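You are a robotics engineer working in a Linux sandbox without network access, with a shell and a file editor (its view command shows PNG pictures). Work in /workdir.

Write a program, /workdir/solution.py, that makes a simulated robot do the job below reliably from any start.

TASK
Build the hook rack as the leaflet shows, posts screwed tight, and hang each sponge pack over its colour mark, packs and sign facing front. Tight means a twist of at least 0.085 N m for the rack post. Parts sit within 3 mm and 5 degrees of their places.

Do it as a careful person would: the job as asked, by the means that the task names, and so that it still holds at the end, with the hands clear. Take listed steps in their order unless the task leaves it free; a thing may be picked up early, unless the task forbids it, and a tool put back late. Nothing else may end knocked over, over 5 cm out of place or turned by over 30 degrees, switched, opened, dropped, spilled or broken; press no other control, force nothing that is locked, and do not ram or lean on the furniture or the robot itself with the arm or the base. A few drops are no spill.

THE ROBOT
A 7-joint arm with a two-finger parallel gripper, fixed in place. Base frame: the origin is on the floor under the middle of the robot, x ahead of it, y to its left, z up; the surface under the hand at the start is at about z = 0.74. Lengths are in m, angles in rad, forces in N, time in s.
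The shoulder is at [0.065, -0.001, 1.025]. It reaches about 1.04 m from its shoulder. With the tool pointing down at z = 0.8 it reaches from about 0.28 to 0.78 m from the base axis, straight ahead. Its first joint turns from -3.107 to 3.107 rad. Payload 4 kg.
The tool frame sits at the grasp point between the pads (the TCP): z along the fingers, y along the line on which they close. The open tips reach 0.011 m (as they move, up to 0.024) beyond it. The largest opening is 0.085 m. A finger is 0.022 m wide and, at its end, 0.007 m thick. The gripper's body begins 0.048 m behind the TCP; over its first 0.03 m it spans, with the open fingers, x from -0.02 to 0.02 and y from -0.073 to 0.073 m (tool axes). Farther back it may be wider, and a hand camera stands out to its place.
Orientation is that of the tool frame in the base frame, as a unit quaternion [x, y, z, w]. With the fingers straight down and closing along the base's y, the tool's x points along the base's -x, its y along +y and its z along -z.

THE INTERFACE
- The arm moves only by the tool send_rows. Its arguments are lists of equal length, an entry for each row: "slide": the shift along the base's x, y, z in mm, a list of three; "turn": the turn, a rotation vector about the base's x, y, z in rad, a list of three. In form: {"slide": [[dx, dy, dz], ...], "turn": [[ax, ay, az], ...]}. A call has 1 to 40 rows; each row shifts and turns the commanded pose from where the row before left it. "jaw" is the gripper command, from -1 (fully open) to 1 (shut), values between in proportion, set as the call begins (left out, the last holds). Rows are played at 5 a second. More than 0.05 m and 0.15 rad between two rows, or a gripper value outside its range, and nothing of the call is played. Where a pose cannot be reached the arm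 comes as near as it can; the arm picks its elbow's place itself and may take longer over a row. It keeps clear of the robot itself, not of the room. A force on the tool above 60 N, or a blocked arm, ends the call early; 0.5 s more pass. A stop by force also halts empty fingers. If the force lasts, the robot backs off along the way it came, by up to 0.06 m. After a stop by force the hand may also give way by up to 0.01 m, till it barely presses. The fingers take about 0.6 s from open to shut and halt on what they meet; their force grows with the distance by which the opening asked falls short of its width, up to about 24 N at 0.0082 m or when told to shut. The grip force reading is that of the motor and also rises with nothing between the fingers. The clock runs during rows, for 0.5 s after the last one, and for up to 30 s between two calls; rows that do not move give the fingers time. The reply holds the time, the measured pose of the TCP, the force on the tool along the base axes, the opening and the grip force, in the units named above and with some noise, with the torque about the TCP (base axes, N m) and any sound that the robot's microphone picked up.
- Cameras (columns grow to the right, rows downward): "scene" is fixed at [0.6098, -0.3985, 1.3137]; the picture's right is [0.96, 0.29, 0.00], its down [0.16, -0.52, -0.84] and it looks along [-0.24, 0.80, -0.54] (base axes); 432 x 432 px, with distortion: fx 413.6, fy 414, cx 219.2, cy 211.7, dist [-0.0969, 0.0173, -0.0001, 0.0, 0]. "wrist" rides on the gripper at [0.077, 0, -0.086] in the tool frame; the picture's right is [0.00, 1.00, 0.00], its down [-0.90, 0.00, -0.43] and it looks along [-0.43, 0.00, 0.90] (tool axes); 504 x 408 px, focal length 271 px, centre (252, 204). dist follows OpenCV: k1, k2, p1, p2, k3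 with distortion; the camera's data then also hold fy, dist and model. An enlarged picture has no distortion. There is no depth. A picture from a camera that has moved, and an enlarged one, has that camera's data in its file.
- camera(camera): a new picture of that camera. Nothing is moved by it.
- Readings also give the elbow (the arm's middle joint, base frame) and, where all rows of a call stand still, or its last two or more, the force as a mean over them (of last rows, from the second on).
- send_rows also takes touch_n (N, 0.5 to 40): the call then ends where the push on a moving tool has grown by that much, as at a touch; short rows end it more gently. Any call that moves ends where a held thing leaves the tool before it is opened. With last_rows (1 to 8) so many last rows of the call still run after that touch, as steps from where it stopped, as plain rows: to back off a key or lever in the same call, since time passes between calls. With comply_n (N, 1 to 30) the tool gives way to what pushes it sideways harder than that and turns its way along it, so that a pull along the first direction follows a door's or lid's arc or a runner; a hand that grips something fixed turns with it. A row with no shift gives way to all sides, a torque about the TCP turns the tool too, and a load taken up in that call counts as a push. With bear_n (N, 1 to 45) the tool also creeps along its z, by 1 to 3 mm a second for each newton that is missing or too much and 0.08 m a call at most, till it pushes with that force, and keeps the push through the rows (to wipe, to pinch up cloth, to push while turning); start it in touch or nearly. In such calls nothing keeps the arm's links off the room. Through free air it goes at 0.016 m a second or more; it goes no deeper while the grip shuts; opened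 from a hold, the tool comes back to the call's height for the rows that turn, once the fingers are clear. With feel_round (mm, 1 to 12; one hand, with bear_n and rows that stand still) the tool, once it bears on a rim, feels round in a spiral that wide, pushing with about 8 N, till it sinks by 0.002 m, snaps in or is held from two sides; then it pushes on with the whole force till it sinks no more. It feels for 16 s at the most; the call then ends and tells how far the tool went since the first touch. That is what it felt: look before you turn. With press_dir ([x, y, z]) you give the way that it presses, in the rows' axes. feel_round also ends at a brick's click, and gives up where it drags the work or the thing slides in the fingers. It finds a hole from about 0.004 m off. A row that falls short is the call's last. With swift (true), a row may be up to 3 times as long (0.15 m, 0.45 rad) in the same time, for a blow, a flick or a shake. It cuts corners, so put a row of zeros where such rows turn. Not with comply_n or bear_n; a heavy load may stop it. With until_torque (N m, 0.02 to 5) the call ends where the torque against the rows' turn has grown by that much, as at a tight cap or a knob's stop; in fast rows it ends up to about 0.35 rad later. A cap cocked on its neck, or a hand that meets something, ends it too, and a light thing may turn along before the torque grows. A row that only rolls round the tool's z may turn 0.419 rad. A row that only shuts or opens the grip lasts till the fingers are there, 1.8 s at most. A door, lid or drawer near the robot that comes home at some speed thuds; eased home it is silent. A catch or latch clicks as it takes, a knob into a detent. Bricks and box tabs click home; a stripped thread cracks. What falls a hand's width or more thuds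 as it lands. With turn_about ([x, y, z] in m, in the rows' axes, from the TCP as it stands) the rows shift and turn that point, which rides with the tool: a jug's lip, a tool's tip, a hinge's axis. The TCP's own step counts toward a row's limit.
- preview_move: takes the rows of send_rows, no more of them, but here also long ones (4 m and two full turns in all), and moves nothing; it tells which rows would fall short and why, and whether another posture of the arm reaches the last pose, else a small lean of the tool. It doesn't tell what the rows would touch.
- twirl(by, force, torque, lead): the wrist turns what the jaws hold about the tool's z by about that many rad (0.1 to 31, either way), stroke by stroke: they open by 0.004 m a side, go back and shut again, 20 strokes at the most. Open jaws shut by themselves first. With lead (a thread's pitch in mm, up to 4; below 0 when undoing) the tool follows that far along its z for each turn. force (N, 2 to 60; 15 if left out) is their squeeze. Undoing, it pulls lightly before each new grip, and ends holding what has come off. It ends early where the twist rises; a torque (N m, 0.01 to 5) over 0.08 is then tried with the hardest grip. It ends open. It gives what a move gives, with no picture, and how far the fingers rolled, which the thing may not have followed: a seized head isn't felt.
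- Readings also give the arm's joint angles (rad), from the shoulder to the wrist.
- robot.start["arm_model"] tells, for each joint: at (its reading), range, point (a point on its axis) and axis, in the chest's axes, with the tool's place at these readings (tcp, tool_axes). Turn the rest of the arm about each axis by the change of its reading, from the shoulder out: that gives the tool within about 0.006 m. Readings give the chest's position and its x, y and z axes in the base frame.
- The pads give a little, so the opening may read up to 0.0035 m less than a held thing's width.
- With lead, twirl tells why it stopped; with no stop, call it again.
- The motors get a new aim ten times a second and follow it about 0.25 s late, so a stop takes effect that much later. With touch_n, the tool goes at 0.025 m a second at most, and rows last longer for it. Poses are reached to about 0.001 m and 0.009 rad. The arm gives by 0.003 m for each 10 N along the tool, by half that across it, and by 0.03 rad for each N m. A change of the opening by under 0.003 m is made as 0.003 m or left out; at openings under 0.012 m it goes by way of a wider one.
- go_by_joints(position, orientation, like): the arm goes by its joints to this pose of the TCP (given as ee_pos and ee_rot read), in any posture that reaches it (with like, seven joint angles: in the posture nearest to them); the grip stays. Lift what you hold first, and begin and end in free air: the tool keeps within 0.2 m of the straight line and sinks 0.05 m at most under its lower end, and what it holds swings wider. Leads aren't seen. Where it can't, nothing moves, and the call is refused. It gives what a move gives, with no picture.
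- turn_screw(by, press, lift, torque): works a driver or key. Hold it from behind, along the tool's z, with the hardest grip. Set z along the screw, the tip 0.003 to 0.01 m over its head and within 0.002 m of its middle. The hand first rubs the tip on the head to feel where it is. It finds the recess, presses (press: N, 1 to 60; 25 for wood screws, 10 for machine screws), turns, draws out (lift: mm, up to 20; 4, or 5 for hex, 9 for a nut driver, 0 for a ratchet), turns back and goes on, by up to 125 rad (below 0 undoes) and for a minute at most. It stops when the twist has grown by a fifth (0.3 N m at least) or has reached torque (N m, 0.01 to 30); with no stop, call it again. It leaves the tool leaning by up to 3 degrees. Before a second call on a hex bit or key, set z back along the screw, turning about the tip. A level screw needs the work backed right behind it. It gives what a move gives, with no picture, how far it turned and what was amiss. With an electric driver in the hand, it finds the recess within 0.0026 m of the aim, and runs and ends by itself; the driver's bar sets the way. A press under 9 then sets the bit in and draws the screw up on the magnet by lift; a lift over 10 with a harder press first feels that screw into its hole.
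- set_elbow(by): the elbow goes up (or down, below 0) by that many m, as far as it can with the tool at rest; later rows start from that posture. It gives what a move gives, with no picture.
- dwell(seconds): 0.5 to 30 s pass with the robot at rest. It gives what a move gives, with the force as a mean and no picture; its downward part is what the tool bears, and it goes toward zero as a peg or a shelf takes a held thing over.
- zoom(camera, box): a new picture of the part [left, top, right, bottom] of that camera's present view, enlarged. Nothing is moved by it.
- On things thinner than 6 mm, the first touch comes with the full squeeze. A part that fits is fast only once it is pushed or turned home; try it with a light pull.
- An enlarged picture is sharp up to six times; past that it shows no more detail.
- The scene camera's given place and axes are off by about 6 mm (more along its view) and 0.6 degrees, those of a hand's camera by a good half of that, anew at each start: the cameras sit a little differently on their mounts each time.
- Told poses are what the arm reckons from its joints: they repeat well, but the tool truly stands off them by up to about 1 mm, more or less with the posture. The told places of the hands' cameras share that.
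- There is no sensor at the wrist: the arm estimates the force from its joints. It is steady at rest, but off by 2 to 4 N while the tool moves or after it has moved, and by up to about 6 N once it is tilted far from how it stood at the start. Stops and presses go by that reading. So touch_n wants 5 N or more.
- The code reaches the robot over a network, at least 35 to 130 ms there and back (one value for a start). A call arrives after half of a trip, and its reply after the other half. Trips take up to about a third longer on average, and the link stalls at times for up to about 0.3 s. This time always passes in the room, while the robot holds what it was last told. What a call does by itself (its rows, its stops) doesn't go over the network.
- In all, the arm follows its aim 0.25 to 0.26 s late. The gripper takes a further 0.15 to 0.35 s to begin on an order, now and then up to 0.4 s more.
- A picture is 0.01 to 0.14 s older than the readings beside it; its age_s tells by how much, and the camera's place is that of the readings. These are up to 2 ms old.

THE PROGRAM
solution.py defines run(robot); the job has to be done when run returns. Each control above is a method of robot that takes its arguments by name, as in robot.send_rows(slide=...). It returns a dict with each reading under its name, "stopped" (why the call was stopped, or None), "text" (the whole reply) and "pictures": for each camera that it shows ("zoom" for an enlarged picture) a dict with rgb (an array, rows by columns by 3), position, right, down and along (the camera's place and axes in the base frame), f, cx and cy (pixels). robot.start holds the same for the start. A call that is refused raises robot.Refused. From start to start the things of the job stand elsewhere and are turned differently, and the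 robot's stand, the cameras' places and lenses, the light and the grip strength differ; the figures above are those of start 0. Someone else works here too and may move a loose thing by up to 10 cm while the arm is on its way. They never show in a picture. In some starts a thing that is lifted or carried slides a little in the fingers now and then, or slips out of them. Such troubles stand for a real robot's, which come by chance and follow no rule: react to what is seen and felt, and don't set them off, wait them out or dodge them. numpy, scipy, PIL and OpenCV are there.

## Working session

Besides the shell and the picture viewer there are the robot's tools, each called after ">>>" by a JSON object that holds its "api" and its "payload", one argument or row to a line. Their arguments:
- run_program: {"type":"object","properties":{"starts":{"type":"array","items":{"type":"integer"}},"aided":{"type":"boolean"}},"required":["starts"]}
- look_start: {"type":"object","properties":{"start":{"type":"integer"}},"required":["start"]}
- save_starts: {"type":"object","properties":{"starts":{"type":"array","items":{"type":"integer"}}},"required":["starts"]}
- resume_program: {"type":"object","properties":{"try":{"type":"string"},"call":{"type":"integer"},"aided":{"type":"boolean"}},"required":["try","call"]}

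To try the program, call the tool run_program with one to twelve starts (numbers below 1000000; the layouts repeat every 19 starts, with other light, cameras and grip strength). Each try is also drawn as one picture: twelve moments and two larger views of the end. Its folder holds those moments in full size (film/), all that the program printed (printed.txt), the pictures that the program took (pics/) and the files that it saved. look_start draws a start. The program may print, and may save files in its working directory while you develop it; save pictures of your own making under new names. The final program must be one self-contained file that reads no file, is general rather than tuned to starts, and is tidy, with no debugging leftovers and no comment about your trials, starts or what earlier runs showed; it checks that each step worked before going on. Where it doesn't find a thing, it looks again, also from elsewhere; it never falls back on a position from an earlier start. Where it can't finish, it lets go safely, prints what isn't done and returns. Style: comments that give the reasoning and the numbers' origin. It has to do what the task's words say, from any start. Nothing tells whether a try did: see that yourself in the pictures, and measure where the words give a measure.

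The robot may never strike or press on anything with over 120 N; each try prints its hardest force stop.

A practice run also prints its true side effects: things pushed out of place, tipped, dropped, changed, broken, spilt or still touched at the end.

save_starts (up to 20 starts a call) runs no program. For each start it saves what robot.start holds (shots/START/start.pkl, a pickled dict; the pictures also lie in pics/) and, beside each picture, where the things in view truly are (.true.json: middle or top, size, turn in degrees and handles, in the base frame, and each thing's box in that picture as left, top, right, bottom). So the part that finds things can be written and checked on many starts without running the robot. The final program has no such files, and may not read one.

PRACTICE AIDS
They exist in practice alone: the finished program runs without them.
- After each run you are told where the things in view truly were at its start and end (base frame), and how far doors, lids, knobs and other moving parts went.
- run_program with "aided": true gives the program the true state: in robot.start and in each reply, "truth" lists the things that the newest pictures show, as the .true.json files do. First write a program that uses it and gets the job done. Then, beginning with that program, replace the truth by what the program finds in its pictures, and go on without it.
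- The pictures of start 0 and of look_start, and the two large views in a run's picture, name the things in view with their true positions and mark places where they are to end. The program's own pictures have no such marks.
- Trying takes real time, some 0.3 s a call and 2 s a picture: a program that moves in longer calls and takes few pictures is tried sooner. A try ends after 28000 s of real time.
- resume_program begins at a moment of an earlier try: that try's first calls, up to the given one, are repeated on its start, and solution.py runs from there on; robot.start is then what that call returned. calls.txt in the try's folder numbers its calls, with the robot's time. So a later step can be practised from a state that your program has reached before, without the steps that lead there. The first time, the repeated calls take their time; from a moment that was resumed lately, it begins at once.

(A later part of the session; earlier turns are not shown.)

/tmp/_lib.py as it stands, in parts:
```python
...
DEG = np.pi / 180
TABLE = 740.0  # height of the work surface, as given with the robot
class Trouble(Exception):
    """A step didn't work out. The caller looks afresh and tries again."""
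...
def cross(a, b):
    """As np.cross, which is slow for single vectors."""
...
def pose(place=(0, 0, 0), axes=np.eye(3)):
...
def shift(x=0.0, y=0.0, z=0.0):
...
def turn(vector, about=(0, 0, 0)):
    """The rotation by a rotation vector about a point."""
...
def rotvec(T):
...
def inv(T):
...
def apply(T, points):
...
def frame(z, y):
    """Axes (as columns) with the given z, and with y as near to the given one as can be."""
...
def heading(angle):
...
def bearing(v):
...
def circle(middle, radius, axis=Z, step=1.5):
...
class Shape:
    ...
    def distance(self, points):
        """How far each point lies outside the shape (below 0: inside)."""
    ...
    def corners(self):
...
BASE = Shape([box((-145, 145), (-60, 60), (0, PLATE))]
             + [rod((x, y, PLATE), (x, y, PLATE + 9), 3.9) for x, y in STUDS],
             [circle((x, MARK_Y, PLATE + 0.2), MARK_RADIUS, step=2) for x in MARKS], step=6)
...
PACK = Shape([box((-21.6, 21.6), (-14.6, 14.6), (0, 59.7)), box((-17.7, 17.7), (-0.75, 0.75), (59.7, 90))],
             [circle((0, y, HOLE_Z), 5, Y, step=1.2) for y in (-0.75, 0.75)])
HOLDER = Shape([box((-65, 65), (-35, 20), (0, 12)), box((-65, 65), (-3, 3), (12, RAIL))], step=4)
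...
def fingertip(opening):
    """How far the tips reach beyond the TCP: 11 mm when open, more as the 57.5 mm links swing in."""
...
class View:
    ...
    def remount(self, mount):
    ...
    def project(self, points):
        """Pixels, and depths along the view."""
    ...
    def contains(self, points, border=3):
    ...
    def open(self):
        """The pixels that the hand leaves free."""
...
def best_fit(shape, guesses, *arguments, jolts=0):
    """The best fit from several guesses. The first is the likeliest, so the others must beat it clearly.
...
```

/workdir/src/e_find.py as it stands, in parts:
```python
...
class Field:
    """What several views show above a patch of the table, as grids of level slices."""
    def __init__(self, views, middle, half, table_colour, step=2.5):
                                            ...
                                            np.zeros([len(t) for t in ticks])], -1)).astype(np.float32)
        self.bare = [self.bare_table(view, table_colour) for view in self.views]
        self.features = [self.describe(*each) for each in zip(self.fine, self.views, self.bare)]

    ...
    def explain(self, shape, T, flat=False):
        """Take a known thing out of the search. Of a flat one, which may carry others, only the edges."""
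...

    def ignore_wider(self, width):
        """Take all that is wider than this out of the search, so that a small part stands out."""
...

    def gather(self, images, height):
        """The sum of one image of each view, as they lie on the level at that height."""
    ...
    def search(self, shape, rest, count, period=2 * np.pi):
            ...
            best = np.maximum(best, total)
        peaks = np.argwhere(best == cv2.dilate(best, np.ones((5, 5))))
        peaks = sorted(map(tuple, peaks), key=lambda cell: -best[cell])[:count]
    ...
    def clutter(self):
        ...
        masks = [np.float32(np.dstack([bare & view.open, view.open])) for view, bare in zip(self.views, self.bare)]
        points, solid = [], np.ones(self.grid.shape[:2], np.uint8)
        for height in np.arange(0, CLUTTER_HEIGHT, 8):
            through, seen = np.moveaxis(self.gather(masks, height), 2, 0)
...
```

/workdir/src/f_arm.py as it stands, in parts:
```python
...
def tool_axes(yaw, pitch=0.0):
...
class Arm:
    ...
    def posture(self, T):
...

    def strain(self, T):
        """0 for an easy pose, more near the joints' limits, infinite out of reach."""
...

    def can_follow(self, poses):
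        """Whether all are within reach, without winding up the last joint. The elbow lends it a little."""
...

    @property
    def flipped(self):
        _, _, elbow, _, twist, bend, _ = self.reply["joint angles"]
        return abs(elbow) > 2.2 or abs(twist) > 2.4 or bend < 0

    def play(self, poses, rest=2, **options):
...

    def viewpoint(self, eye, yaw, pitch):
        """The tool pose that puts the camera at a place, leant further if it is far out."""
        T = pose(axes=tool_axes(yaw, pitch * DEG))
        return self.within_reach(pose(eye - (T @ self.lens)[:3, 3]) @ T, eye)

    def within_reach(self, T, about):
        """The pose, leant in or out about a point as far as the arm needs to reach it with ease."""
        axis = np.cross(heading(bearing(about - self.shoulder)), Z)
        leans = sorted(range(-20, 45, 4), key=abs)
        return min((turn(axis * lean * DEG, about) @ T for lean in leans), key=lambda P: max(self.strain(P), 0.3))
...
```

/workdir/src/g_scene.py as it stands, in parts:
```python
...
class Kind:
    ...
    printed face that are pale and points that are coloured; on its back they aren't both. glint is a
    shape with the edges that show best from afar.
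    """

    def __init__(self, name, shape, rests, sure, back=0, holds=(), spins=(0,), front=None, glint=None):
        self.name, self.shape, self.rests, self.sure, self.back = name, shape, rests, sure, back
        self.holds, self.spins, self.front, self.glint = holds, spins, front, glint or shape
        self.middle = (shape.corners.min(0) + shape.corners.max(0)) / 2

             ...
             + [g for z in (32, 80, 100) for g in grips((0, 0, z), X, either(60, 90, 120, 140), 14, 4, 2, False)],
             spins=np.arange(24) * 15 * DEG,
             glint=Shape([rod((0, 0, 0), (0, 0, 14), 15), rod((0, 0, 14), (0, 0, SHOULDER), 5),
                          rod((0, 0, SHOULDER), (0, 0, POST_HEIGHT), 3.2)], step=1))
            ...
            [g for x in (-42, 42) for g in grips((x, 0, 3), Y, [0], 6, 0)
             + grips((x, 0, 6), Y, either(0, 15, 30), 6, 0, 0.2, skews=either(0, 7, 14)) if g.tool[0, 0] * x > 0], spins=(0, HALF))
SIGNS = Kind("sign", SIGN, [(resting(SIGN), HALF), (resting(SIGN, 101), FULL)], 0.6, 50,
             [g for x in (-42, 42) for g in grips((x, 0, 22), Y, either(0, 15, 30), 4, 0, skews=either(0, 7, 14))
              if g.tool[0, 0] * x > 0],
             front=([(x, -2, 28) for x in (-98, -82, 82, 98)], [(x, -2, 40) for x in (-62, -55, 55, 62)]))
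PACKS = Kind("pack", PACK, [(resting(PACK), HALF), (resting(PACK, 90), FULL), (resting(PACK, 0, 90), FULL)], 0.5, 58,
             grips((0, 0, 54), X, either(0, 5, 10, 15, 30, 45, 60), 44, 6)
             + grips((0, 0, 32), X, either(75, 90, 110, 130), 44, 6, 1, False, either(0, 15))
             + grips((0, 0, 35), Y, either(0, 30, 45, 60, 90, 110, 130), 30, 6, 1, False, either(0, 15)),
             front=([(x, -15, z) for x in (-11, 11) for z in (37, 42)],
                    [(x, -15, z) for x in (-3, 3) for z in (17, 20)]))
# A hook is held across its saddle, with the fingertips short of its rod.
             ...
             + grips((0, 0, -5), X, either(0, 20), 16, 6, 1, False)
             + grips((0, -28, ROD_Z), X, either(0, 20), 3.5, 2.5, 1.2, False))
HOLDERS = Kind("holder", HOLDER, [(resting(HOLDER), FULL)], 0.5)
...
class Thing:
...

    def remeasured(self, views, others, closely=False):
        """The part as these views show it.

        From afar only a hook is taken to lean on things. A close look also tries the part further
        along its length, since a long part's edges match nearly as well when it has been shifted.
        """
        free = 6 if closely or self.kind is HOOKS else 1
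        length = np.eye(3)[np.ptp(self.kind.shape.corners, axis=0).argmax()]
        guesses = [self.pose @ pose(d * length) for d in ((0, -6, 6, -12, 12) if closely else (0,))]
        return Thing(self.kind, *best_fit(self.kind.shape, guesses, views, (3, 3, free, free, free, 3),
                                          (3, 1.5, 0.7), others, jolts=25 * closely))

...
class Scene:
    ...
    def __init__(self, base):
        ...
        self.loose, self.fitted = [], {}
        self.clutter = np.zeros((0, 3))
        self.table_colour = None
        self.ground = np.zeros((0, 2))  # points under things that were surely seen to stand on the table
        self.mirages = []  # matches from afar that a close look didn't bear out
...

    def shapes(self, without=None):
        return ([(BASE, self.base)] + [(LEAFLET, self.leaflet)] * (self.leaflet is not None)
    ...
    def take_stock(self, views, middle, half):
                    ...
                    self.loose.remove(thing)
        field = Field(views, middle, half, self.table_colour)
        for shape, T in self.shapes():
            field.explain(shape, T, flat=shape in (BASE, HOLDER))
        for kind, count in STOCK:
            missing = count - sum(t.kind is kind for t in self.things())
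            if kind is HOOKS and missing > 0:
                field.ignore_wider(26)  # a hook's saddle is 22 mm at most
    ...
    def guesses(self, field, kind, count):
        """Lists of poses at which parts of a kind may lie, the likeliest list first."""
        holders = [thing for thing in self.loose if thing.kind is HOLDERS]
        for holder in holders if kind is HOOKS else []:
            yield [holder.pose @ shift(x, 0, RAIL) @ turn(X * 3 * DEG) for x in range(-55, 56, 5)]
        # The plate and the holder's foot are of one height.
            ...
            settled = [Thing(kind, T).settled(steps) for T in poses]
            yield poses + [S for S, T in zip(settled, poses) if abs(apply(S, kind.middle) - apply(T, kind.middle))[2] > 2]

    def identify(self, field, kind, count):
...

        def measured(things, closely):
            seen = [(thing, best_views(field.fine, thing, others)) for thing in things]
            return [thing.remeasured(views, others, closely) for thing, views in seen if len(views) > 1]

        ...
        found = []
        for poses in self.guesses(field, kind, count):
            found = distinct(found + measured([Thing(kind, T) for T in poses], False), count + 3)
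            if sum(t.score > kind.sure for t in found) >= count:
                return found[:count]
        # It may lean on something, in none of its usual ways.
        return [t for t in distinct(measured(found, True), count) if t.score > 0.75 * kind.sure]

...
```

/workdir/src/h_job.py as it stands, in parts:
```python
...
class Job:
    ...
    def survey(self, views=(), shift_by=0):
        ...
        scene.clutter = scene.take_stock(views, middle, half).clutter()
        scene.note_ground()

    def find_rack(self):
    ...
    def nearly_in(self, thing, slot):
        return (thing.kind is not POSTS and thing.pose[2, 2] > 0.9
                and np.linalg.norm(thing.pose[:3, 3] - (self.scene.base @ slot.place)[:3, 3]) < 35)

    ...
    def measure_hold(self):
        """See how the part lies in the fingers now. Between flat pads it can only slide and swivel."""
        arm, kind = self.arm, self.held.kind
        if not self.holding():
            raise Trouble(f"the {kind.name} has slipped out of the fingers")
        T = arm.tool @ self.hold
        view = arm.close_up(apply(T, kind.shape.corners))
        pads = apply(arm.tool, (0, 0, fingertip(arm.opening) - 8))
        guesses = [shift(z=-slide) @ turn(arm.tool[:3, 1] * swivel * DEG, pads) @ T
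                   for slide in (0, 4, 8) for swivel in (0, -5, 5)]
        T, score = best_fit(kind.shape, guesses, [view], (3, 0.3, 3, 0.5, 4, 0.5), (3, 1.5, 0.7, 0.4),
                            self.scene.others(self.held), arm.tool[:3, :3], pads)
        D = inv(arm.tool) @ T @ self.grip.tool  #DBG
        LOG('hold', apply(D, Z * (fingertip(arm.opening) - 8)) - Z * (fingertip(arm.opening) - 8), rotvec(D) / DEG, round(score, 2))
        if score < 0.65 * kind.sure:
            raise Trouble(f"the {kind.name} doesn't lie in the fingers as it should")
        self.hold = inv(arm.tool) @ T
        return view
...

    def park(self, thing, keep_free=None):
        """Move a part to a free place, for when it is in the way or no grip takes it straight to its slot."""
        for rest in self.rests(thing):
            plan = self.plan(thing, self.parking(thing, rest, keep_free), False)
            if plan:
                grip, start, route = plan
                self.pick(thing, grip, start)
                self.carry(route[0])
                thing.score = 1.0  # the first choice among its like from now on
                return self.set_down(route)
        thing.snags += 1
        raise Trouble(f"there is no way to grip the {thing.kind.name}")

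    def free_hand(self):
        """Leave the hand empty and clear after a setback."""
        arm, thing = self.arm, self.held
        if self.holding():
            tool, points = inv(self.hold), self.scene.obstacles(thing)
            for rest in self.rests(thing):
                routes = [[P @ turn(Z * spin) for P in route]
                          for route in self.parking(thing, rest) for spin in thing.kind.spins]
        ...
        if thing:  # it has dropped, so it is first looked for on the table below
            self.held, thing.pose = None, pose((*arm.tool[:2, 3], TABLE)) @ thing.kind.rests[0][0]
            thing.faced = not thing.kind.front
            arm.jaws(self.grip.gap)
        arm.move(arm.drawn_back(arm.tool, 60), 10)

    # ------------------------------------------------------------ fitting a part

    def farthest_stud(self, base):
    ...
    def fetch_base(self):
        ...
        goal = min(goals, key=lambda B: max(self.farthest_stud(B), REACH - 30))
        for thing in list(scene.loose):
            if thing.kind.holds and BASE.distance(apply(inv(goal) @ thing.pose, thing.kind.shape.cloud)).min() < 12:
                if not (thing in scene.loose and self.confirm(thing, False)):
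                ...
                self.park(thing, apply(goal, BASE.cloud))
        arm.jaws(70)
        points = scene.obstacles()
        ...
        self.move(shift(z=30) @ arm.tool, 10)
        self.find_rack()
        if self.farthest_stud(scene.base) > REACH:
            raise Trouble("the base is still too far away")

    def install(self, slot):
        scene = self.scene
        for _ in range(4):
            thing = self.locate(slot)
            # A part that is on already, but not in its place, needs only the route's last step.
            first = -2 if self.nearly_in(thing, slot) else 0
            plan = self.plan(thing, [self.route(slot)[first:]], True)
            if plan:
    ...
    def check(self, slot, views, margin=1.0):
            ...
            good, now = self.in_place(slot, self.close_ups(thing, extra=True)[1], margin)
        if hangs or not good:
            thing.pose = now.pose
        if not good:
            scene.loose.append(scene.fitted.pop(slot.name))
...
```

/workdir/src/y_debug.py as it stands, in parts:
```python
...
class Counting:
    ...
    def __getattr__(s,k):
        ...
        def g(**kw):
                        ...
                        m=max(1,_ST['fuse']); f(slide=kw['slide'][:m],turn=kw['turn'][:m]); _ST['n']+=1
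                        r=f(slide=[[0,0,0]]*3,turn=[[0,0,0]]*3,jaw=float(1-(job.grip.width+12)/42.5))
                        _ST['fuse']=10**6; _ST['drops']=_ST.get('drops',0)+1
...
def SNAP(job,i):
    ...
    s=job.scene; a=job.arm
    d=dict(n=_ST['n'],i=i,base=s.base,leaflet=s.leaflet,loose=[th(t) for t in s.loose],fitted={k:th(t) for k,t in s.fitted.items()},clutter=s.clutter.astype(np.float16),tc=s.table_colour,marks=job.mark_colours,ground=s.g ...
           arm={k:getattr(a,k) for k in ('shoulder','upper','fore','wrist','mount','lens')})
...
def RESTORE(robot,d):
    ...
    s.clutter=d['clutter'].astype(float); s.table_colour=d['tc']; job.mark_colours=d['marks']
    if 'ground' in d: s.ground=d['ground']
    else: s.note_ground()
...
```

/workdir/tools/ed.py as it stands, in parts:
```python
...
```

```bash
cd /workdir && sed -n '/SNAP 8 0/,/\[590\]/p' runs/019_start9/log.txt | cut -c1-150 | grep -v "^.*stock" | head -32; cat > /tmp/a.py <<'E'
exec(open('/workdir/tools/dev.py').read())
V=views_of('019_start9',389,440)
print([(v.n,v.rgb.shape[1]) for v in V])
p=(442,211,780)
ims=[crop(v,p,r=90 if v.rgb.shape[1]<600 else 130,size=390) for v in V if v.contains(np.array(p,float)) and v.focal<600][:4]
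cv2.imwrite('/workdir/view/a.png',np.hstack(ims))
E
python3 /tmp/a.py
```

```text
[318] SNAP 8 0 time 746.0
[324] close pack [267.  244.5 738.7] yaw 123.3 z[-0.06  0.01  1.  ] 0.53 [-3.35  0.53 -0.69]
[326] plan pack True 0.41 (44, 60, array([ 0.  , -0.17, -0.98]), array([375.49,   0.  ,   0.65,  -0.3 ]), array([596.57,   0.05,   1.25,   0.24]))
[329] hover 15 [270.  244.3 738.7] yaw -56.4 z[-0.06  0.01  1.  ] 0.28
[329] TROUBLE the pack isn't where it was
[330] SNAP 8 1 time 767.8
[337] close pack [268.3 243.9 726.6] yaw -56.9 z[-0.07  0.01  1.  ] 0.16 [  0.58  -0.63 -12.22]
[365] elbow 2.3 [0.305, -0.295, -1.007, 2.072, -0.059, 0.946, -0.593] [1.04, -0.145, -0.513, 2.08, 0.23, 0.97, -0.962] [ 0.1 -0.2  0. ]
[378] close pack [267.2 243.9 741.5] yaw 123.2 z[0.01 0.02 1.  ] 0.74 [-0.17  0.19  2.2 ]
[378] plan pack True 0.34 (44, 60, array([ 0.  , -0.09, -1.  ]), array([367.09,  -0.03,   0.61,  -0.24]), array([571.16,   0.03,   1.11,   0.26]))
[381] hover 15 [267.7 244.2 741.6] yaw -56.8 z[0.01 0.02 1.  ] 0.64
[383] hover 0 [268.3 244.6 741.5] yaw -56.7 z[0.01 0.01 1.  ] 0.68
[385] closed 43.5 7.4 [-0.2 -0.5  1. ]
[387] hold [-2.09 -0.17  1.97] [ 0.52  1.55 -0.22] 0.66
[388] stopped [468.  243.7 870.4] [-1.8  1.   1.2] 40.300000000000004 stopped in row 17: the held thing left the tool; the commanded pose is now the m
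[388] TROUBLE the arm stopped: stopped in row 17: the held thing left the tool; the commanded pose is now the measured one
[390] SNAP 8 2 time 848.0
[397] close pack [469.5 243.1 742.5] yaw -1.0 z[-0.03 -0.01  1.  ] 0.04 [ 0.05 -1.2   2.45]
[451] elbow 1.8 [-0.351, -0.325, -0.981, 2.047, -0.333, 1.035, 0.199] [0.141, -0.185, -0.7, 2.051, -0.099, 0.977, -0.099] [0.  0.1 0. ]
[457] elbow 1.7 [0.983, 0.394, -1.016, 1.682, 0.712, 1.216, -1.491] [1.264, 0.284, -0.581, 1.688, 0.524, 1.112, -1.325] [-0.2  0.3  0.4]
[489] elbow 1.2 [0.394, -0.258, -0.962, 2.073, -0.003, 0.939, -0.667] [0.592, -0.201, -0.846, 2.075, 0.096, 0.942, -0.792] [-0.1  0.   0. ]
[496] elbow 1.5 [0.845, 0.552, -0.822, 1.389, 0.686, 1.204, -1.049] [0.997, 0.482, -0.538, 1.395, 0.511, 1.131, -0.929] [0.1 0.1 0.3]
[548] elbow 1.8 [-0.339, -0.321, -0.977, 2.044, -0.321, 1.035, 0.183] [0.161, -0.183, -0.688, 2.047, -0.087, 0.981, -0.113] [-0.1  0.  -0.1]
[554] elbow 1.8 [0.988, 0.389, -1.004, 1.684, 0.707, 1.208, -1.487] [1.316, 0.271, -0.508, 1.695, 0.496, 1.094, -1.302] [-0.1  0.1  0.2]
[586] elbow 2.6 [0.298, -0.29, -1.014, 2.068, -0.056, 0.948, -0.599] [1.255, -0.133, -0.333, 2.082, 0.267, 0.981, -1.012] [-0.1 -0.3 -0.1]
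[(393, 504), (394, 504), (396, 504), (397, 504), (403, 1008), (408, 1008), (413, 1008), (418, 1008), (423, 1008), (428, 1008), (434, 1008), (439, 1008)]
```

View /workdir/view/a.png

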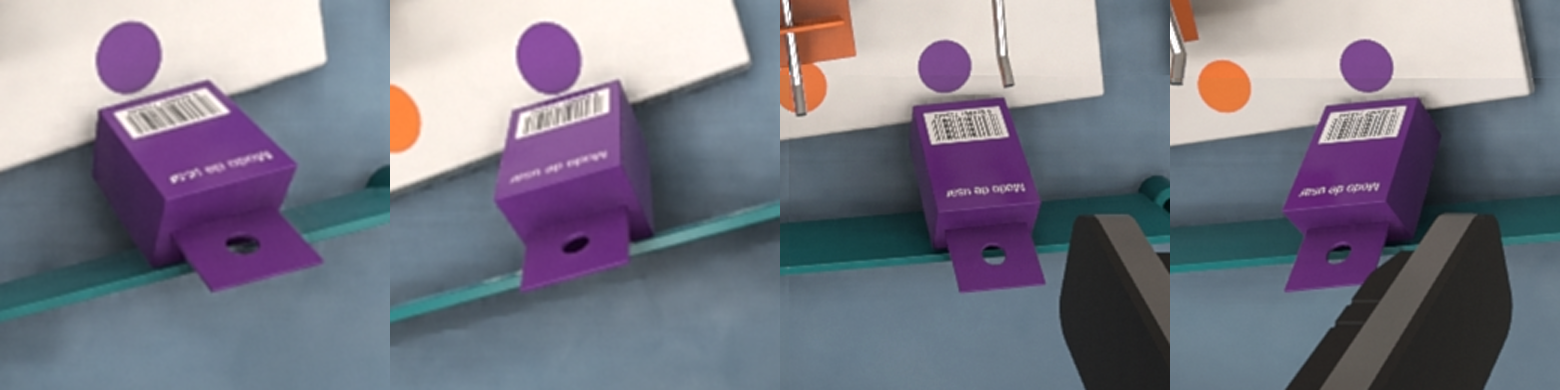

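```bash
cd /workdir && grep -B3 -A3 missed runs/019_start7/log.txt | cut -c1-200; ls -l --time-style=+%H:%M runs/019_start*/log.txt | awk '{print $6,$7}'; cat > /tmp/a.py <<'E'
exec(open('/workdir/tools/dev.py').read())
V=views_of('019_start9',318,337)
T=pose((268,244,740))@turn(Z*-58*DEG)
for v in V: print(v.n,round(v.focal),v.tool[:3,3].round(),v.tool[:3,2])
ims=[draw(v,[(PACK,T)],0.62) for v in V if v.n in(321,324,329,333,335,337)]
cv2.imwrite('/workdir/view/a.png',np.hstack(ims[:5]))
E
python3 /tmp/a.py
```

```text
[238] CHECK right hook [-0.17 -0.59 -0.08] [-0.18  0.09  0.29] 0.6 0.7 631.2
[238] SNAP 6 0 time 631.2
[244] close pack [169.3 400.5 738.9] yaw 132.7 z[ 0. -0.  1.] 0.71 [-0.57  0.06 -0.6 ]
[245] missed [  4.25  25.36 -36.85] [-0.12  0.05 -0.02] [1.611, -0.075, -0.164, 2.241, 0.173, 0.88, -0.553]
[246] plan pack True 0.13 (44, 60, array([ 0.,  0., -1.]), array([425.49,  -0.  ,   0.62,  -0.56]), array([624.57,   0.  ,   1.16,  -0.1 ]))
[249] hover 15 [169.7 400.9 739.1] yaw -47.2 z[-0. -0.  1.] 0.6
[251] hover 0 [169.7 400.7 739.4] yaw -47.2 z[-0. -0.  1.] 0.67
01:53 runs/019_start10/log.txt
01:44 runs/019_start2/log.txt
01:42 runs/019_start4/log.txt
01:44 runs/019_start7/log.txt
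01:39 runs/019_start8/log.txt
02:04 runs/019_start9/log.txt
318 1044 [421. 188. 955.] [ 0.2   0.17 -0.97]
320 271 [237.  86. 944.] [-0.13  0.02 -0.99]
321 997 [237.  86. 944.] [-0.13  0.02 -0.99]
323 271 [115. 188. 943.] [ 0.04 -0.12 -0.99]
324 1012 [115. 188. 943.] [ 0.04 -0.12 -0.99]
326 1085 [ 103.  111. 1057.] [ 0.28  0.19 -0.94]
329 942 [270. 253. 867.] [-0.09 -0.11 -0.99]
333 271 [111. 187. 943.] [ 0.04 -0.13 -0.99]
334 1059 [111. 187. 943.] [ 0.04 -0.13 -0.99]
336 271 [234.  86. 943.] [-0.14  0.03 -0.99]
337 969 [234.  86. 943.] [-0.14  0.03 -0.99]
```

View /workdir/view/a.png

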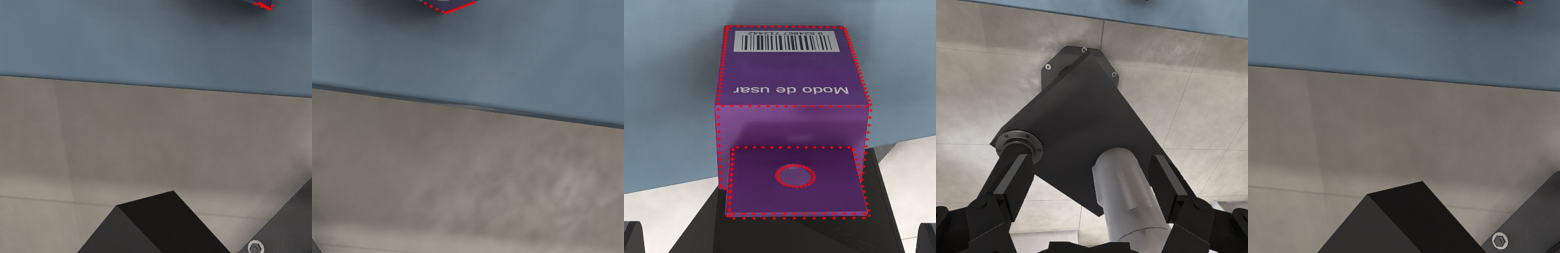

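```bash
cd /workdir && cat > /tmp/e.py <<'E'
exec(open('/workdir/tools/ed.py').read())
A='src/f_arm.py'; H='src/h_job.py'; G='src/g_scene.py'; F='src/e_find.py'
# --- arm
between(A,'    def strain(self, T):','    def can_follow','''    def cramped(self, T):
        """By how much a pose is too near the robot to be easy; 50 mm nearer still it can't be reached."""
        wrist, tcp = T[:3, 3] - self.wrist * T[:3, 2] - self.shoulder, T[:2, 3] - self.shoulder[:2]
        return max(0, 370 - np.linalg.norm(wrist), 230 - np.linalg.norm(tcp))

    def strain(self, T):
        """0 for an easy pose, more near the joints' limits, infinite out of reach."""
        (d, twist, bend, roll), cramped = self.posture(T), self.cramped(T)
        # The wrist bends by 2.04 at most, and flips over if it is led past straight.
        if not (cramped < 50 and d < self.upper + self.fore - 12 and 0.25 < bend < 1.9 and abs(twist) < 2.1):
            return np.inf
        # A straight elbow makes the joints whirl; the last joint stops at 3.05.
        return (max(cramped, d - 690) / 30 + max(0, 0.5 - bend) * 4 + max(0, bend - 1.6) * 3
                + max(0, abs(twist) - 1.3) * 2 + max(0, abs(roll) - 2.3) * 1.5)

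''')
between(A,'    def viewpoint(self','    def within_reach','''    def viewpoint(self, eye, yaw, pitch):
        """The tool pose that puts the camera at a place: further out if that is too near, leant if it is too far."""
        T = pose(axes=tool_axes(yaw, pitch * DEG))
        T, out = pose(eye - (T @ self.lens)[:3, 3]) @ T, pose(10 * heading(bearing(eye - self.shoulder)))
        while self.cramped(T):
            T = out @ T
        return self.within_reach(T, (T @ self.lens)[:3, 3])

''')
# --- clutter
sub(F,'''        points, solid = [], np.ones(self.grid.shape[:2], np.uint8)
''','''        # What lies before the table's near edge is the floor.
        through, seen = np.moveaxis(self.gather(masks, 0), 2, 0)
        top = cv2.morphologyEx(np.uint8(through > 0.6 * seen), cv2.MORPH_OPEN, np.ones((5, 5)))
        if top.any():
            cv2.fillConvexPoly(top, cv2.convexHull(cv2.findNonZero(top)), 1)
        points, solid = [], np.maximum.accumulate(cv2.erode(top, np.ones((5, 1)))) | np.uint8(~top.any(0))
''')
# --- kinds
sub(G,'''    shape with the edges that show best from afar.
''','''    shape with the edges that show best from afar. leans are the turns about x and y (in degrees) near
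    which it may be found after it has dropped onto something.
''')
sub(G,'spins=(0,), front=None, glint=None):','spins=(0,), front=None, glint=None, leans=()):')
sub(G,'''        self.middle = (shape.corners.min(0)''','''        self.leans = [resting(shape, *angles) for angles in leans]
        self.middle = (shape.corners.min(0)''')
sub(G,'''             spins=np.arange(24) * 15 * DEG,
''','''             spins=np.arange(24) * 15 * DEG, leans=[(x, 0) for x in (15, 30, 50, 70, 82, 104, 115)],
''')
sub(G,'''if g.tool[0, 0] * x > 0], spins=(0, HALF))''','''if g.tool[0, 0] * x > 0],
            spins=(0, HALF), leans=list(itertools.product((0, 90), (4, 9, 16, 28))))''')
sub(G,'''[(x, -2, 40) for x in (-62, -55, 55, 62)]))''','''[(x, -2, 40) for x in (-62, -55, 55, 62)]),
             leans=[(x, 0) for x in (20, 40, 60, 80)] + list(itertools.product((0, 95), (4, 10, 20))))''')
sub(G,'''for z in (17, 20)]))''','''for z in (17, 20)]),
             leans=[(a, 0) for a in (22, 45, 68, 112, 135)] + [(0, a) for a in (22, 45, 68, 112)]
             + list(itertools.product((25, 90), (-55, -25, 25, 55))))''')
sub(G,'''3.5, 2.5, 1.2, False))''','''3.5, 2.5, 1.2, False),
             leans=list(itertools.product((-35, 35), (0, 90, -90, 180))) + [(0, a) for a in either(45, 135)])''')
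sub(G,'''    def remeasured(self, views, others, closely=False):
        """The part as these views show it.

        From afar only a hook is taken to lean on things. A close look also tries the part further
        along its length, since a long part's edges match nearly as well when it has been shifted.
        """
        free = 6 if closely or self.kind is HOOKS else 1
''','''    def remeasured(self, views, others, closely=False, leaning=False):
        """The part as these views show it.

        From afar only a hook is taken to lean on things, unless told. A close look also tries the part
        further along its length, since a long part's edges match nearly as well when it has been shifted.
        """
        free = 6 if closely or leaning or self.kind is HOOKS else 1
''')
sub(G,'''(3, 1.5, 0.7), others, jolts=25 * closely))''','''(6, 3, 1.5, 0.7)[not leaning:], others, jolts=25 * closely))''')
sub(G,'''"""Lists of poses at which parts of a kind may lie, the likeliest list first."""''','''"""Lists of poses at which parts of a kind may lie, the likeliest first, and whether they lean there."""''')
sub(G,'''for x in range(-55, 56, 5)]''','''for x in range(-55, 56, 5)], False''')
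sub(G,'''            yield poses + [S for S, T in zip(settled, poses) if abs(apply(S, kind.middle) - apply(T, kind.middle))[2] > 2]
''','''            yield poses + [S for S, T in zip(settled, poses) if abs(apply(S - T, kind.middle)[2]) > 2], False
        yield [T for lean in kind.leans for T in field.search(kind.glint, lean, count + 3)], True
''')
sub(G,'''        def measured(things, closely):
            seen = [(thing, best_views(field.fine, thing, others)) for thing in things]
            return [thing.remeasured(views, others, closely) for thing, views in seen if len(views) > 1]''','''        def measured(things, **how):
            seen = [(thing, best_views(field.fine, thing, others)) for thing in things]
            return [thing.remeasured(views, others, **how) for thing, views in seen if len(views) > 1]''')
sub(G,'''        for poses in self.guesses(field, kind, count):
            found = distinct(found + measured([Thing(kind, T) for T in poses], False), count + 3)''','''        for poses, leaning in self.guesses(field, kind, count):
            found = distinct(found + measured([Thing(kind, T) for T in poses], leaning=leaning), count + 3)''')
sub(G,'''        # It may lean on something, in none of its usual ways.
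        return [t for t in distinct(measured(found, True), count)''','''        return [t for t in distinct(measured(found, closely=True), count)''')
sub(G,'''    def shapes(self, without=None):''','''    def missing(self, kind):
        return dict(STOCK)[kind] - sum(t.kind is kind for t in self.things())

    def neighbour(self, points, within, without):
        """The loose part that lies nearest to the points, if one is within that distance."""
        parts = [(t.solid.distance(points).min(), t) for t in self.loose if t.kind.holds and t is not without]
        return min([(within, None), *parts], key=lambda part: part[0])[1]

    def shapes(self, without=None):''')
sub(G,'''        for kind, count in STOCK:
            missing = count - sum(t.kind is kind for t in self.things())
''','''        for kind, _ in STOCK:
            missing = self.missing(kind)
''')
# --- hold
between(H,'''        """See how the part lies in the fingers now.''','''        D = inv(arm.tool) @ T @ self.grip.tool''','''        """See how the part lies in the fingers now.

        Between flat pads it can only slide down and swivel. That matters, as one view tells little of depth.
        """
        arm, kind = self.arm, self.held.kind
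        if not self.holding():
            raise Trouble(f"the {kind.name} has slipped out of the fingers")
        T = arm.tool @ self.hold
        view = arm.close_up(apply(T, kind.shape.corners))
        pads, closing = apply(arm.tool, (0, 0, fingertip(arm.opening) - 8)), arm.tool[:3, 1]
        axes = frame(closing, 0.05 * arm.tool[:3, 2] - Z)
        guesses = [pose(slide * axes[:, 1]) @ turn(closing * swivel * DEG, pads) @ T
                   for slide in (0, 4, 8) for swivel in (0, -5, 5)]
        T, score = best_fit(kind.shape, guesses, [view], (0.25, 3, 0.3, 0.5, 0.5, 4), (3, 1.5, 0.7, 0.4),
                            self.scene.others(self.held), axes, pads)
''')
# --- recovery
sub(H,'''            self.held, thing.pose = None, pose((*arm.tool[:2, 3], TABLE)) @ thing.kind.rests[0][0]
            thing.faced = not thing.kind.front
''','''            T = arm.tool @ self.hold
            self.held, thing.pose = None, pose((*T[:2, 3], TABLE)) @ turn(Z * bearing(T[:3, 0])) @ thing.kind.rests[0][0]
            thing.faced, thing.score = not thing.kind.front, 0.0
''')
sub(H,'''    # ------------------------------------------------------------ fitting a part
''','''    def regain(self):
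        """Find the parts that have dropped or fallen off, before the hand comes near them unawares."""
        scene = self.scene
        for thing in [t for t in scene.loose if t.score < 0.5 * t.kind.sure]:
            if thing in scene.loose:
                self.confirm(thing, True)
        if any(scene.missing(kind) for kind, _ in STOCK if kind.holds):
            self.survey(shift_by=(0, 70, -70)[self.setbacks % 3])

    # ------------------------------------------------------------ fitting a part
''')
sub(H,'''                    self.find_rack()
                if not self.scene.fitted and''','''                    self.find_rack()
                self.regain()
                if not self.scene.fitted and''')
sub(H,'''        if hangs or not good:
            thing.pose = now.pose
''','''        if hangs or not good:
            thing.pose, thing.score = now.pose, now.score
''')
between(H,'    def park(self, thing, keep_free=None):','    def free_hand','''    def park(self, thing, keep_free=None):
        """Move a part to a free place, for when it is in the way or no grip takes it straight to its slot."""
        for rest in self.rests(thing):
            plan = self.plan(thing, self.parking(thing, rest, keep_free), False)
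            if plan:
                grip, start, route = plan
                self.pick(thing, grip, start)
                self.carry(route[0])
                thing.score = 1.0  # the first choice among its like from now on
                self.set_down(route)
                return True
        thing.snags += 1
        return False

    def clear_round(self, points, within, without=None):
        """Park the loose part that lies nearest to some points. Tells whether there was one, and it has gone."""
        thing = self.scene.neighbour(points, within, without)
        return thing is not None and (not self.confirm(thing, False) or self.park(thing, points))

''')
between(H,'''        for thing in list(scene.loose):
            if thing.kind.holds and BASE''','''        arm.jaws(70)''','''        for _ in range(4):
            self.clear_round(apply(goal, BASE.cloud), 12)
        if scene.neighbour(apply(goal, BASE.cloud), 3, None):
            raise Trouble("a part lies in the base's way")
''')
between(H,'''        for _ in range(4):
            thing = self.locate(slot)''','''        grip, start, route = plan
        spin''','''        for _ in range(5):
            thing = self.locate(slot)
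            # A part that is on already, but not in its place, needs only the route's last step.
            first = -2 if self.nearly_in(thing, slot) else 0
            route = self.route(slot)[first:]
            plan = self.plan(thing, [route], True)
            if plan:
                break
            # Another part may lie in its slot's way, or it may have to be set down better, or be hemmed in.
            cloud = thing.kind.shape.cloud[::4]
            if not (self.clear_round(np.vstack([apply(P, cloud) for P in route]), 8, thing) or self.park(thing)
                    or self.clear_round(apply(thing.pose, cloud), 60, thing)):
                raise Trouble(f"there is no way to grip the {thing.kind.name}")
        else:
            raise Trouble(f"no grip takes the {thing.kind.name} to its place")
''')
sub(H,'''        return (thing.kind is not POSTS and thing.pose[2, 2] > 0.9
                and np.linalg.norm(thing.pose[:3, 3] - (self.scene.base @ slot.place)[:3, 3]) < 35)''','''        off = inv(self.scene.base @ slot.place) @ thing.pose
        return (thing.kind is not POSTS and np.linalg.norm(off[:3, 3]) < 35
                and min(np.linalg.norm(rotvec(off @ turn(Z * spin))) for spin in thing.kind.spins) < 25 * DEG)''')
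# injection on the move
sub('src/y_debug.py','''r=f(slide=[[0,0,0]]*3,turn=[[0,0,0]]*3,jaw=''','''r=f(slide=kw['slide'][m:m+3],turn=kw['turn'][m:m+3],jaw=''')
E
python3 /tmp/e.py && cat > /tmp/a.py <<'E'
exec(open('/workdir/tools/dev.py').read())
job=RESTORE(None,load('/workdir/runs/019_start9/snap8_2.pkl')); s=job.scene
s.loose=[t for t in s.loose if t.kind is not PACKS]
V=[v for v in views_of('019_start9',389,398) if v.focal<300]
t=time.time(); s.take_stock(V,pose((468,243,TABLE)),(170,170)); print(time.time()-t)
print([desc(t.pose) for t in s.loose if t.kind is PACKS])
s.loose=[t for t in s.loose if t.kind is not PACKS]
V=views_of('019_start9',400,430,True); centre=s.base[:3,3]
middle = pose((*centre[:2], TABLE)) @ turn(Z * bearing(centre - job.arm.shoulder)) @ shift(x=-30)
t=time.time(); f=s.take_stock(V,middle,(340,520)); print(time.time()-t)
p=[t for t in s.loose if t.kind is PACKS][0]; print(desc(p.pose))
p.read_print(V,s.others(p)); print(p.faced)
t=time.time(); print(job.plan(p,[job.route(SLOTS[8])],True) is not None,time.time()-t)
job=RESTORE(None,load('/workdir/runs/019_start8/snap2_1.pkl')); s=job.scene
V=views_of('019_start8',1,68,True); centre=s.base[:3,3]
for v in V: v.remount(job.arm.mount)
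middle = pose((*centre[:2], TABLE)) @ turn(Z * bearing(centre - job.arm.shoulder)) @ shift(x=-30)
f=Field(V,middle,(340,520),s.table_colour)
for sh,T in s.shapes(): f.explain(sh,T,flat=sh in (BASE,HOLDER))
c=f.clutter(); print(len(s.clutter),len(c)); s.clutter=c
bar=[t for t in s.loose if t.kind is BARS][0]; job.plan(bar,[job.route(SLOTS[2])],True)
E
python3 /tmp/a.py
```

```text
stock holder617,140,759:0.79 sign409,215,766:0.68 pack442,212,785:0.67
36.234705448150635
['[461.34 232.99 750.11] yaw -44.11 z[-0.43 -0.47  0.77]']
stock holder617,140,760:0.80 sign409,215,767:0.72 pack105,588,773:0.49
41.68504047393799
[123.83 620.36 747.89] yaw 19.79 z[-0.42 -0.71  0.56]
False
plan pack True inf None
False 0.21251583099365234
60017 37766
plan bar True 0.53 (6, 22, array([ 0.,  0., -1.]), array([443.1 ,   0.02,   0.58,  -1.26]), array([674.24,   0.  ,   1.37,   1.41]))
```

```bash
cd /workdir && cat > /tmp/a.py <<'E'
exec(open('/workdir/tools/dev.py').read())
job=RESTORE(None,load('/workdir/runs/019_start9/snap8_2.pkl')); s=job.scene
old=[t for t in s.loose if t.kind is PACKS][0]
s.loose=[t for t in s.loose if t.kind is not PACKS]
V=views_of('019_start9',400,430,True); centre=s.base[:3,3]
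middle = pose((*centre[:2], TABLE)) @ turn(Z * bearing(centre - job.arm.shoulder)) @ shift(x=-30)
f=Field(V,middle,(340,520),s.table_colour)
for sh,T in s.shapes(): f.explain(sh,T,flat=sh in (BASE,HOLDER))
for lean in PACKS.leans[:3]:
    P=f.search(PACK,lean,12); print([int(np.linalg.norm(apply(T,PACKS.middle)-(442,211,785))) for T in P])
T=pose((461.34,232.99,750.11),frame(np.array([-0.43,-0.47,0.77]),cross(np.array([-0.43,-0.47,0.77]),heading(-44.11*DEG))))
p=Thing(PACKS,T); bv=best_views(V,p,s.others()); print(len(bv),p.remeasured(bv,s.others()).score)
s.loose.append(p); p.read_print(views_of('019_start9',389,398),s.others(p)); print(p.faced,desc(p.pose))
t=time.time(); job.plan(p,[job.route(SLOTS[8])],True); print(time.time()-t)
for r in job.rests(p): job.plan(p,job.parking(p,r),False); print(time.time()-t)
E
python3 /tmp/a.py
```

```text
[493, 497, 554, 550, 548, 450, 519, 491, 497, 546, 551, 501]
[515, 494, 496, 510, 301, 509, 500, 290, 579, 581, 546, 506]
[514, 493, 290, 294, 288, 287, 299, 283, 282, 302, 484, 502]
4 0.6691071065725956
True [461.34 232.99 750.11] yaw -43.44 z[-0.43 -0.47  0.77]
plan pack True inf None
0.18142366409301758
plan pack False inf None
1.6854379177093506
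plan pack False inf None
2.708131790161133
```

```bash
cd /workdir && cat > /tmp/e.py <<'E'
exec(open('/workdir/tools/ed.py').read())
A='src/f_arm.py'; H='src/h_job.py'; G='src/g_scene.py'; F='src/e_find.py'
sub(F,'''        self.bare = [self.bare_table''','''        self.free = np.ones(self.grid.shape[:2], bool)  # where a part's middle may lie
        self.bare = [self.bare_table''')
sub(F,'''    def ignore_wider(self, width):''','''    def ignore_clutter(self, points):
        """Take the ground under other things out of the search, but for its rim."""
        cells = np.round(apply(inv(self.middle), points)[:, :2] / self.step + np.array(self.free.shape) / 2).astype(int)
        under = np.zeros(self.free.shape, np.uint8)
        under[tuple(cells[((cells >= 0) & (cells < under.shape)).all(1)].T)] = 1
        self.free = cv2.erode(cv2.dilate(under, np.ones((5, 5))), np.ones((9, 9))) == 0

    def ignore_wider(self, width):''')
sub(F,'''np.argwhere(best == cv2.dilate(best, np.ones((5, 5))))''','''np.argwhere((best == cv2.dilate(best, np.ones((5, 5)))) & self.free)''')
sub(G,'''        self.clutter = np.zeros((0, 3))
''','''        self.clutter = np.zeros((0, 3))
        self.strangers = np.zeros((0, 3))  # the clutter as it was when all parts were known, so none was among it
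''')
sub(G,'''        field = Field(views, middle, half, self.table_colour)
''','''        field = Field(views, middle, half, self.table_colour)
        field.ignore_clutter(self.strangers)
''')
sub(G,'''    def neighbour(self''','''    @property
    def complete(self):
        return not any(self.missing(kind) for kind, _ in STOCK if kind.holds)

    def neighbour(self''')
sub(H,'''        if any(scene.missing(kind) for kind, _ in STOCK if kind.holds):
''','''        if not scene.complete:
''')
sub(H,'''        scene.note_ground()
''','''        if scene.complete and all(thing.score > 0.9 * thing.kind.sure for thing in scene.loose):
            scene.strangers = scene.clutter
        scene.note_ground()
''')
sub(G,'''             + grips((0, 0, 32), X, either(75, 90, 110, 130), 44, 6, 1, False, either(0, 15))
''','''             + grips((0, 0, 32), X, either(75, 90, 110, 130), 44, 6, 1, False, either(0, 15))
             + [g for z in (18, 38) for g in grips((0, 0, z), X, either(30, 45, 60, 80, 100, 125, 150, 180), 44, 2, 1.5, False)]
''')
sub('src/y_debug.py',"ground=s.ground,","ground=s.ground,strangers=s.strangers.astype(np.float16),")
sub('src/y_debug.py',"    if 'ground' in d:","    s.strangers=d.get('strangers',d['clutter']).astype(float)\n    if 'ground' in d:")
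E
python3 /tmp/e.py && cat > /tmp/a.py <<'E'
exec(open('/workdir/tools/dev.py').read())
job=RESTORE(None,load('/workdir/runs/019_start9/snap8_2.pkl')); s=job.scene
s.strangers=load('/workdir/runs/019_start9/snap0.pkl')['clutter'].astype(float)
s.loose=[t for t in s.loose if t.kind is not PACKS]
V=views_of('019_start9',400,430,True); centre=s.base[:3,3]
middle = pose((*centre[:2], TABLE)) @ turn(Z * bearing(centre - job.arm.shoulder)) @ shift(x=-30)
t=time.time(); f=s.take_stock(V,middle,(340,520)); print(time.time()-t)
p=[t for t in s.loose if t.kind is PACKS][0]; print(desc(p.pose))
cv2.imwrite('/workdir/view/a.png',np.uint8(f.free*255))
t=time.time(); job.plan(p,[job.route(SLOTS[8])],True); print(time.time()-t)
for r in job.rests(p): job.plan(p,job.parking(p,r),False); print(time.time()-t)
E
python3 /tmp/a.py
```

```text
stock sign410,216,766:0.51 holder617,140,760:0.80 pack105,588,773:0.49
35.42086839675903
[123.83 620.36 747.89] yaw 19.79 z[-0.42 -0.71  0.56]
plan pack True inf None
0.24386048316955566
plan pack False inf None
1.5362052917480469
plan pack False inf None
2.7132656574249268
```

```bash
cd /workdir && cat > /tmp/a.py <<'E'
exec(open('/workdir/tools/dev.py').read())
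job=RESTORE(None,load('/workdir/runs/019_start9/snap8_2.pkl')); s=job.scene
st=load('/workdir/runs/019_start9/snap0.pkl')['clutter'].astype(float)
s.loose=[t for t in s.loose if t.kind is not PACKS]
V=views_of('019_start9',400,430,True); centre=s.base[:3,3]
middle = pose((*centre[:2], TABLE)) @ turn(Z * bearing(centre - job.arm.shoulder)) @ shift(x=-30)
f=Field(V,middle,(340,520),s.table_colour); f.ignore_clutter(st)
im=f.gather([np.dstack([np.float32(v.rgb)*v.open[...,None],v.open]).astype(np.float32) for v in f.views],20); im=np.uint8(im[...,:3]/np.maximum(im[...,3:],0.1))[:,:,::-1].copy()
im[~f.free]=im[~f.free]//2+np.uint8([0,100,0])
for sh,T in s.shapes(): f.explain(sh,T,flat=sh in (BASE,HOLDER))
for lean in PACKS.leans[:3]:
    for T in f.search(PACK,lean,12):
        c=apply(inv(middle),apply(T,PACKS.middle))[:2]/2.5+np.array(f.free.shape)/2; cv2.circle(im,(int(c[1]),int(c[0])),2,(0,0,255),-1)
cv2.imwrite('/workdir/view/a.png',cv2.resize(im[::-1,::-1],None,fx=2.2,fy=2.2))
E
python3 /tmp/a.py
```

```text
(no output)
```

View /workdir/view/a.png

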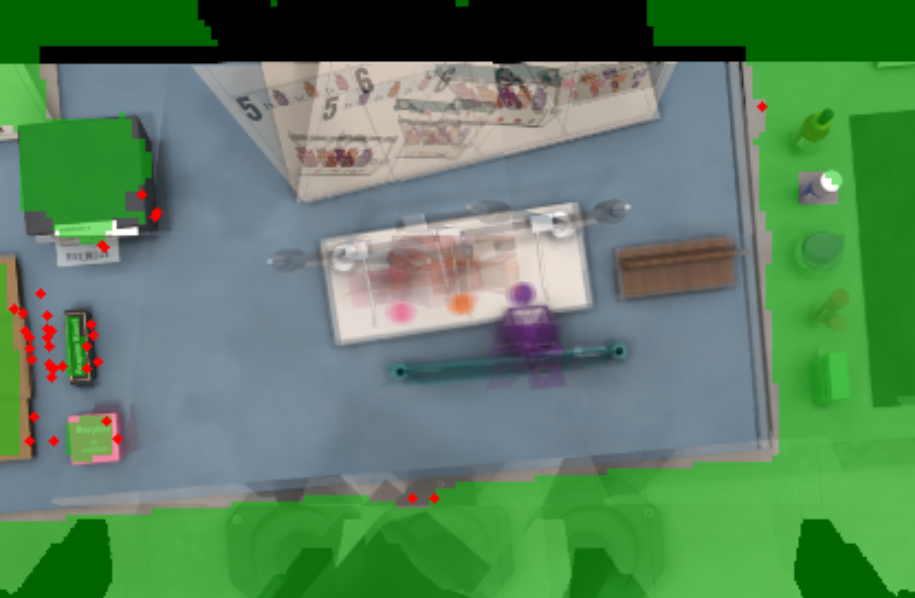

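```bash
cd /workdir && cat > /tmp/e.py <<'E'
exec(open('/workdir/tools/ed.py').read())
F='src/e_find.py'
sub(F,'''        self.free = np.ones(self.grid.shape[:2], bool)  # where a part's middle may lie
''','')
sub(F,'''np.argwhere((best == cv2.dilate(best, np.ones((5, 5)))) & self.free)''','''np.argwhere(best == cv2.dilate(best, np.ones((5, 5))))''')
between(F,'    def ignore_clutter(','    def ignore_wider','''    def ignore_clutter(self, points):
        """Take other things out of the search. The points on them lie 8 mm apart."""
        for view, features in zip(self.views, self.features):
            covered = np.zeros(features.shape[:2], np.uint8)
            columns, rows = view.project(points[view.contains(points)])[0].round().astype(int).T
            covered[rows, columns] = 1
            covered = cv2.dilate(covered, np.ones((int(18 * view.focal / (view.eye[2] - TABLE)) | 1,) * 2)) > 0
            features[covered, :6], features[covered, 6] = 0, 0.5 * features[covered, 7]

''')
E
python3 /tmp/e.py && cat > /tmp/a.py <<'E'
exec(open('/workdir/tools/dev.py').read())
job=RESTORE(None,load('/workdir/runs/019_start9/snap8_2.pkl')); s=job.scene
s.loose=[t for t in s.loose if t.kind is not PACKS]
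V=views_of('019_start9',400,430,True); centre=s.base[:3,3]
middle = pose((*centre[:2], TABLE)) @ turn(Z * bearing(centre - job.arm.shoulder)) @ shift(x=-30)
f=Field(V,middle,(340,520),s.table_colour)
for sh,T in s.shapes(): f.explain(sh,T,flat=sh in (BASE,HOLDER))
st=load('/workdir/runs/019_start9/snap0.pkl')['clutter'].astype(float)
c=f.clutter(); s.strangers=c[np.linalg.norm((c-(442,211,0))[:,:2],axis=1)>70]
t=time.time(); f=s.take_stock(V,middle,(340,520)); print(time.time()-t)
for lean in PACKS.leans[:3]:
    P=f.search(PACK,lean,12); print([int(np.linalg.norm(apply(T,PACKS.middle)-(442,211,785))) for T in P])
p=[t for t in s.loose if t.kind is PACKS][0]; print(desc(p.pose))
t=time.time(); job.plan(p,[job.route(SLOTS[8])],True); print(time.time()-t)
for r in job.rests(p): job.plan(p,job.parking(p,r),False); print(time.time()-t)
E
python3 /tmp/a.py
```

```text
stock sign410,216,766:0.51 holder617,140,760:0.80
47.08711338043213
[422, 190, 200, 459, 197, 479, 206, 445, 271, 490, 327, 181]
[252, 233, 226, 440, 259, 253, 472, 207, 213, 208, 175, 192]
[363, 469, 439, 199, 178, 223, 168, 209, 265, 242, 171, 176]Traceback (most recent call last):
  File "/tmp/a.py", line 13, in <module>
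    p=[t for t in s.loose if t.kind is PACKS][0]; print(desc(p.pose))
      ~~~~~~~~~~~~~~~~~~~~~~~~~~~~~~~~~~~~~~~^^^
IndexError: list index out of range
```

```bash
cd /workdir && cat > /tmp/a.py <<'E'
exec(open('/workdir/tools/dev.py').read())
job=RESTORE(None,load('/workdir/runs/019_start9/snap8_2.pkl')); s=job.scene
s.loose=[t for t in s.loose if t.kind is not PACKS]
V=views_of('019_start9',400,430,True); centre=s.base[:3,3]
middle = pose((*centre[:2], TABLE)) @ turn(Z * bearing(centre - job.arm.shoulder)) @ shift(x=-30)
f=Field(V,middle,(340,520),s.table_colour)
for sh,T in s.shapes(): f.explain(sh,T,flat=sh in (BASE,HOLDER))
rows=[]
for v,ft in zip(f.views,f.features):
    q=v.project(np.array([442,211,785.]))[0].round().astype(int)
    e=np.uint8(np.clip(np.abs(ft[...,:6]).sum(2)*200,0,255)); b=np.uint8(ft[...,6]*255)
    ims=[v.rgb[:,:,::-1],cv2.cvtColor(e,cv2.COLOR_GRAY2BGR)]
    rows.append(np.vstack([cv2.resize(np.pad(i,((300,300),(300,300),(0,0)))[q[1]+255:q[1]+345,q[0]+255:q[0]+345],(220,220)) for i in ims]))
cv2.imwrite('/workdir/view/a.png',np.hstack(rows))
E
python3 /tmp/a.py
```

```text
(no output)
```

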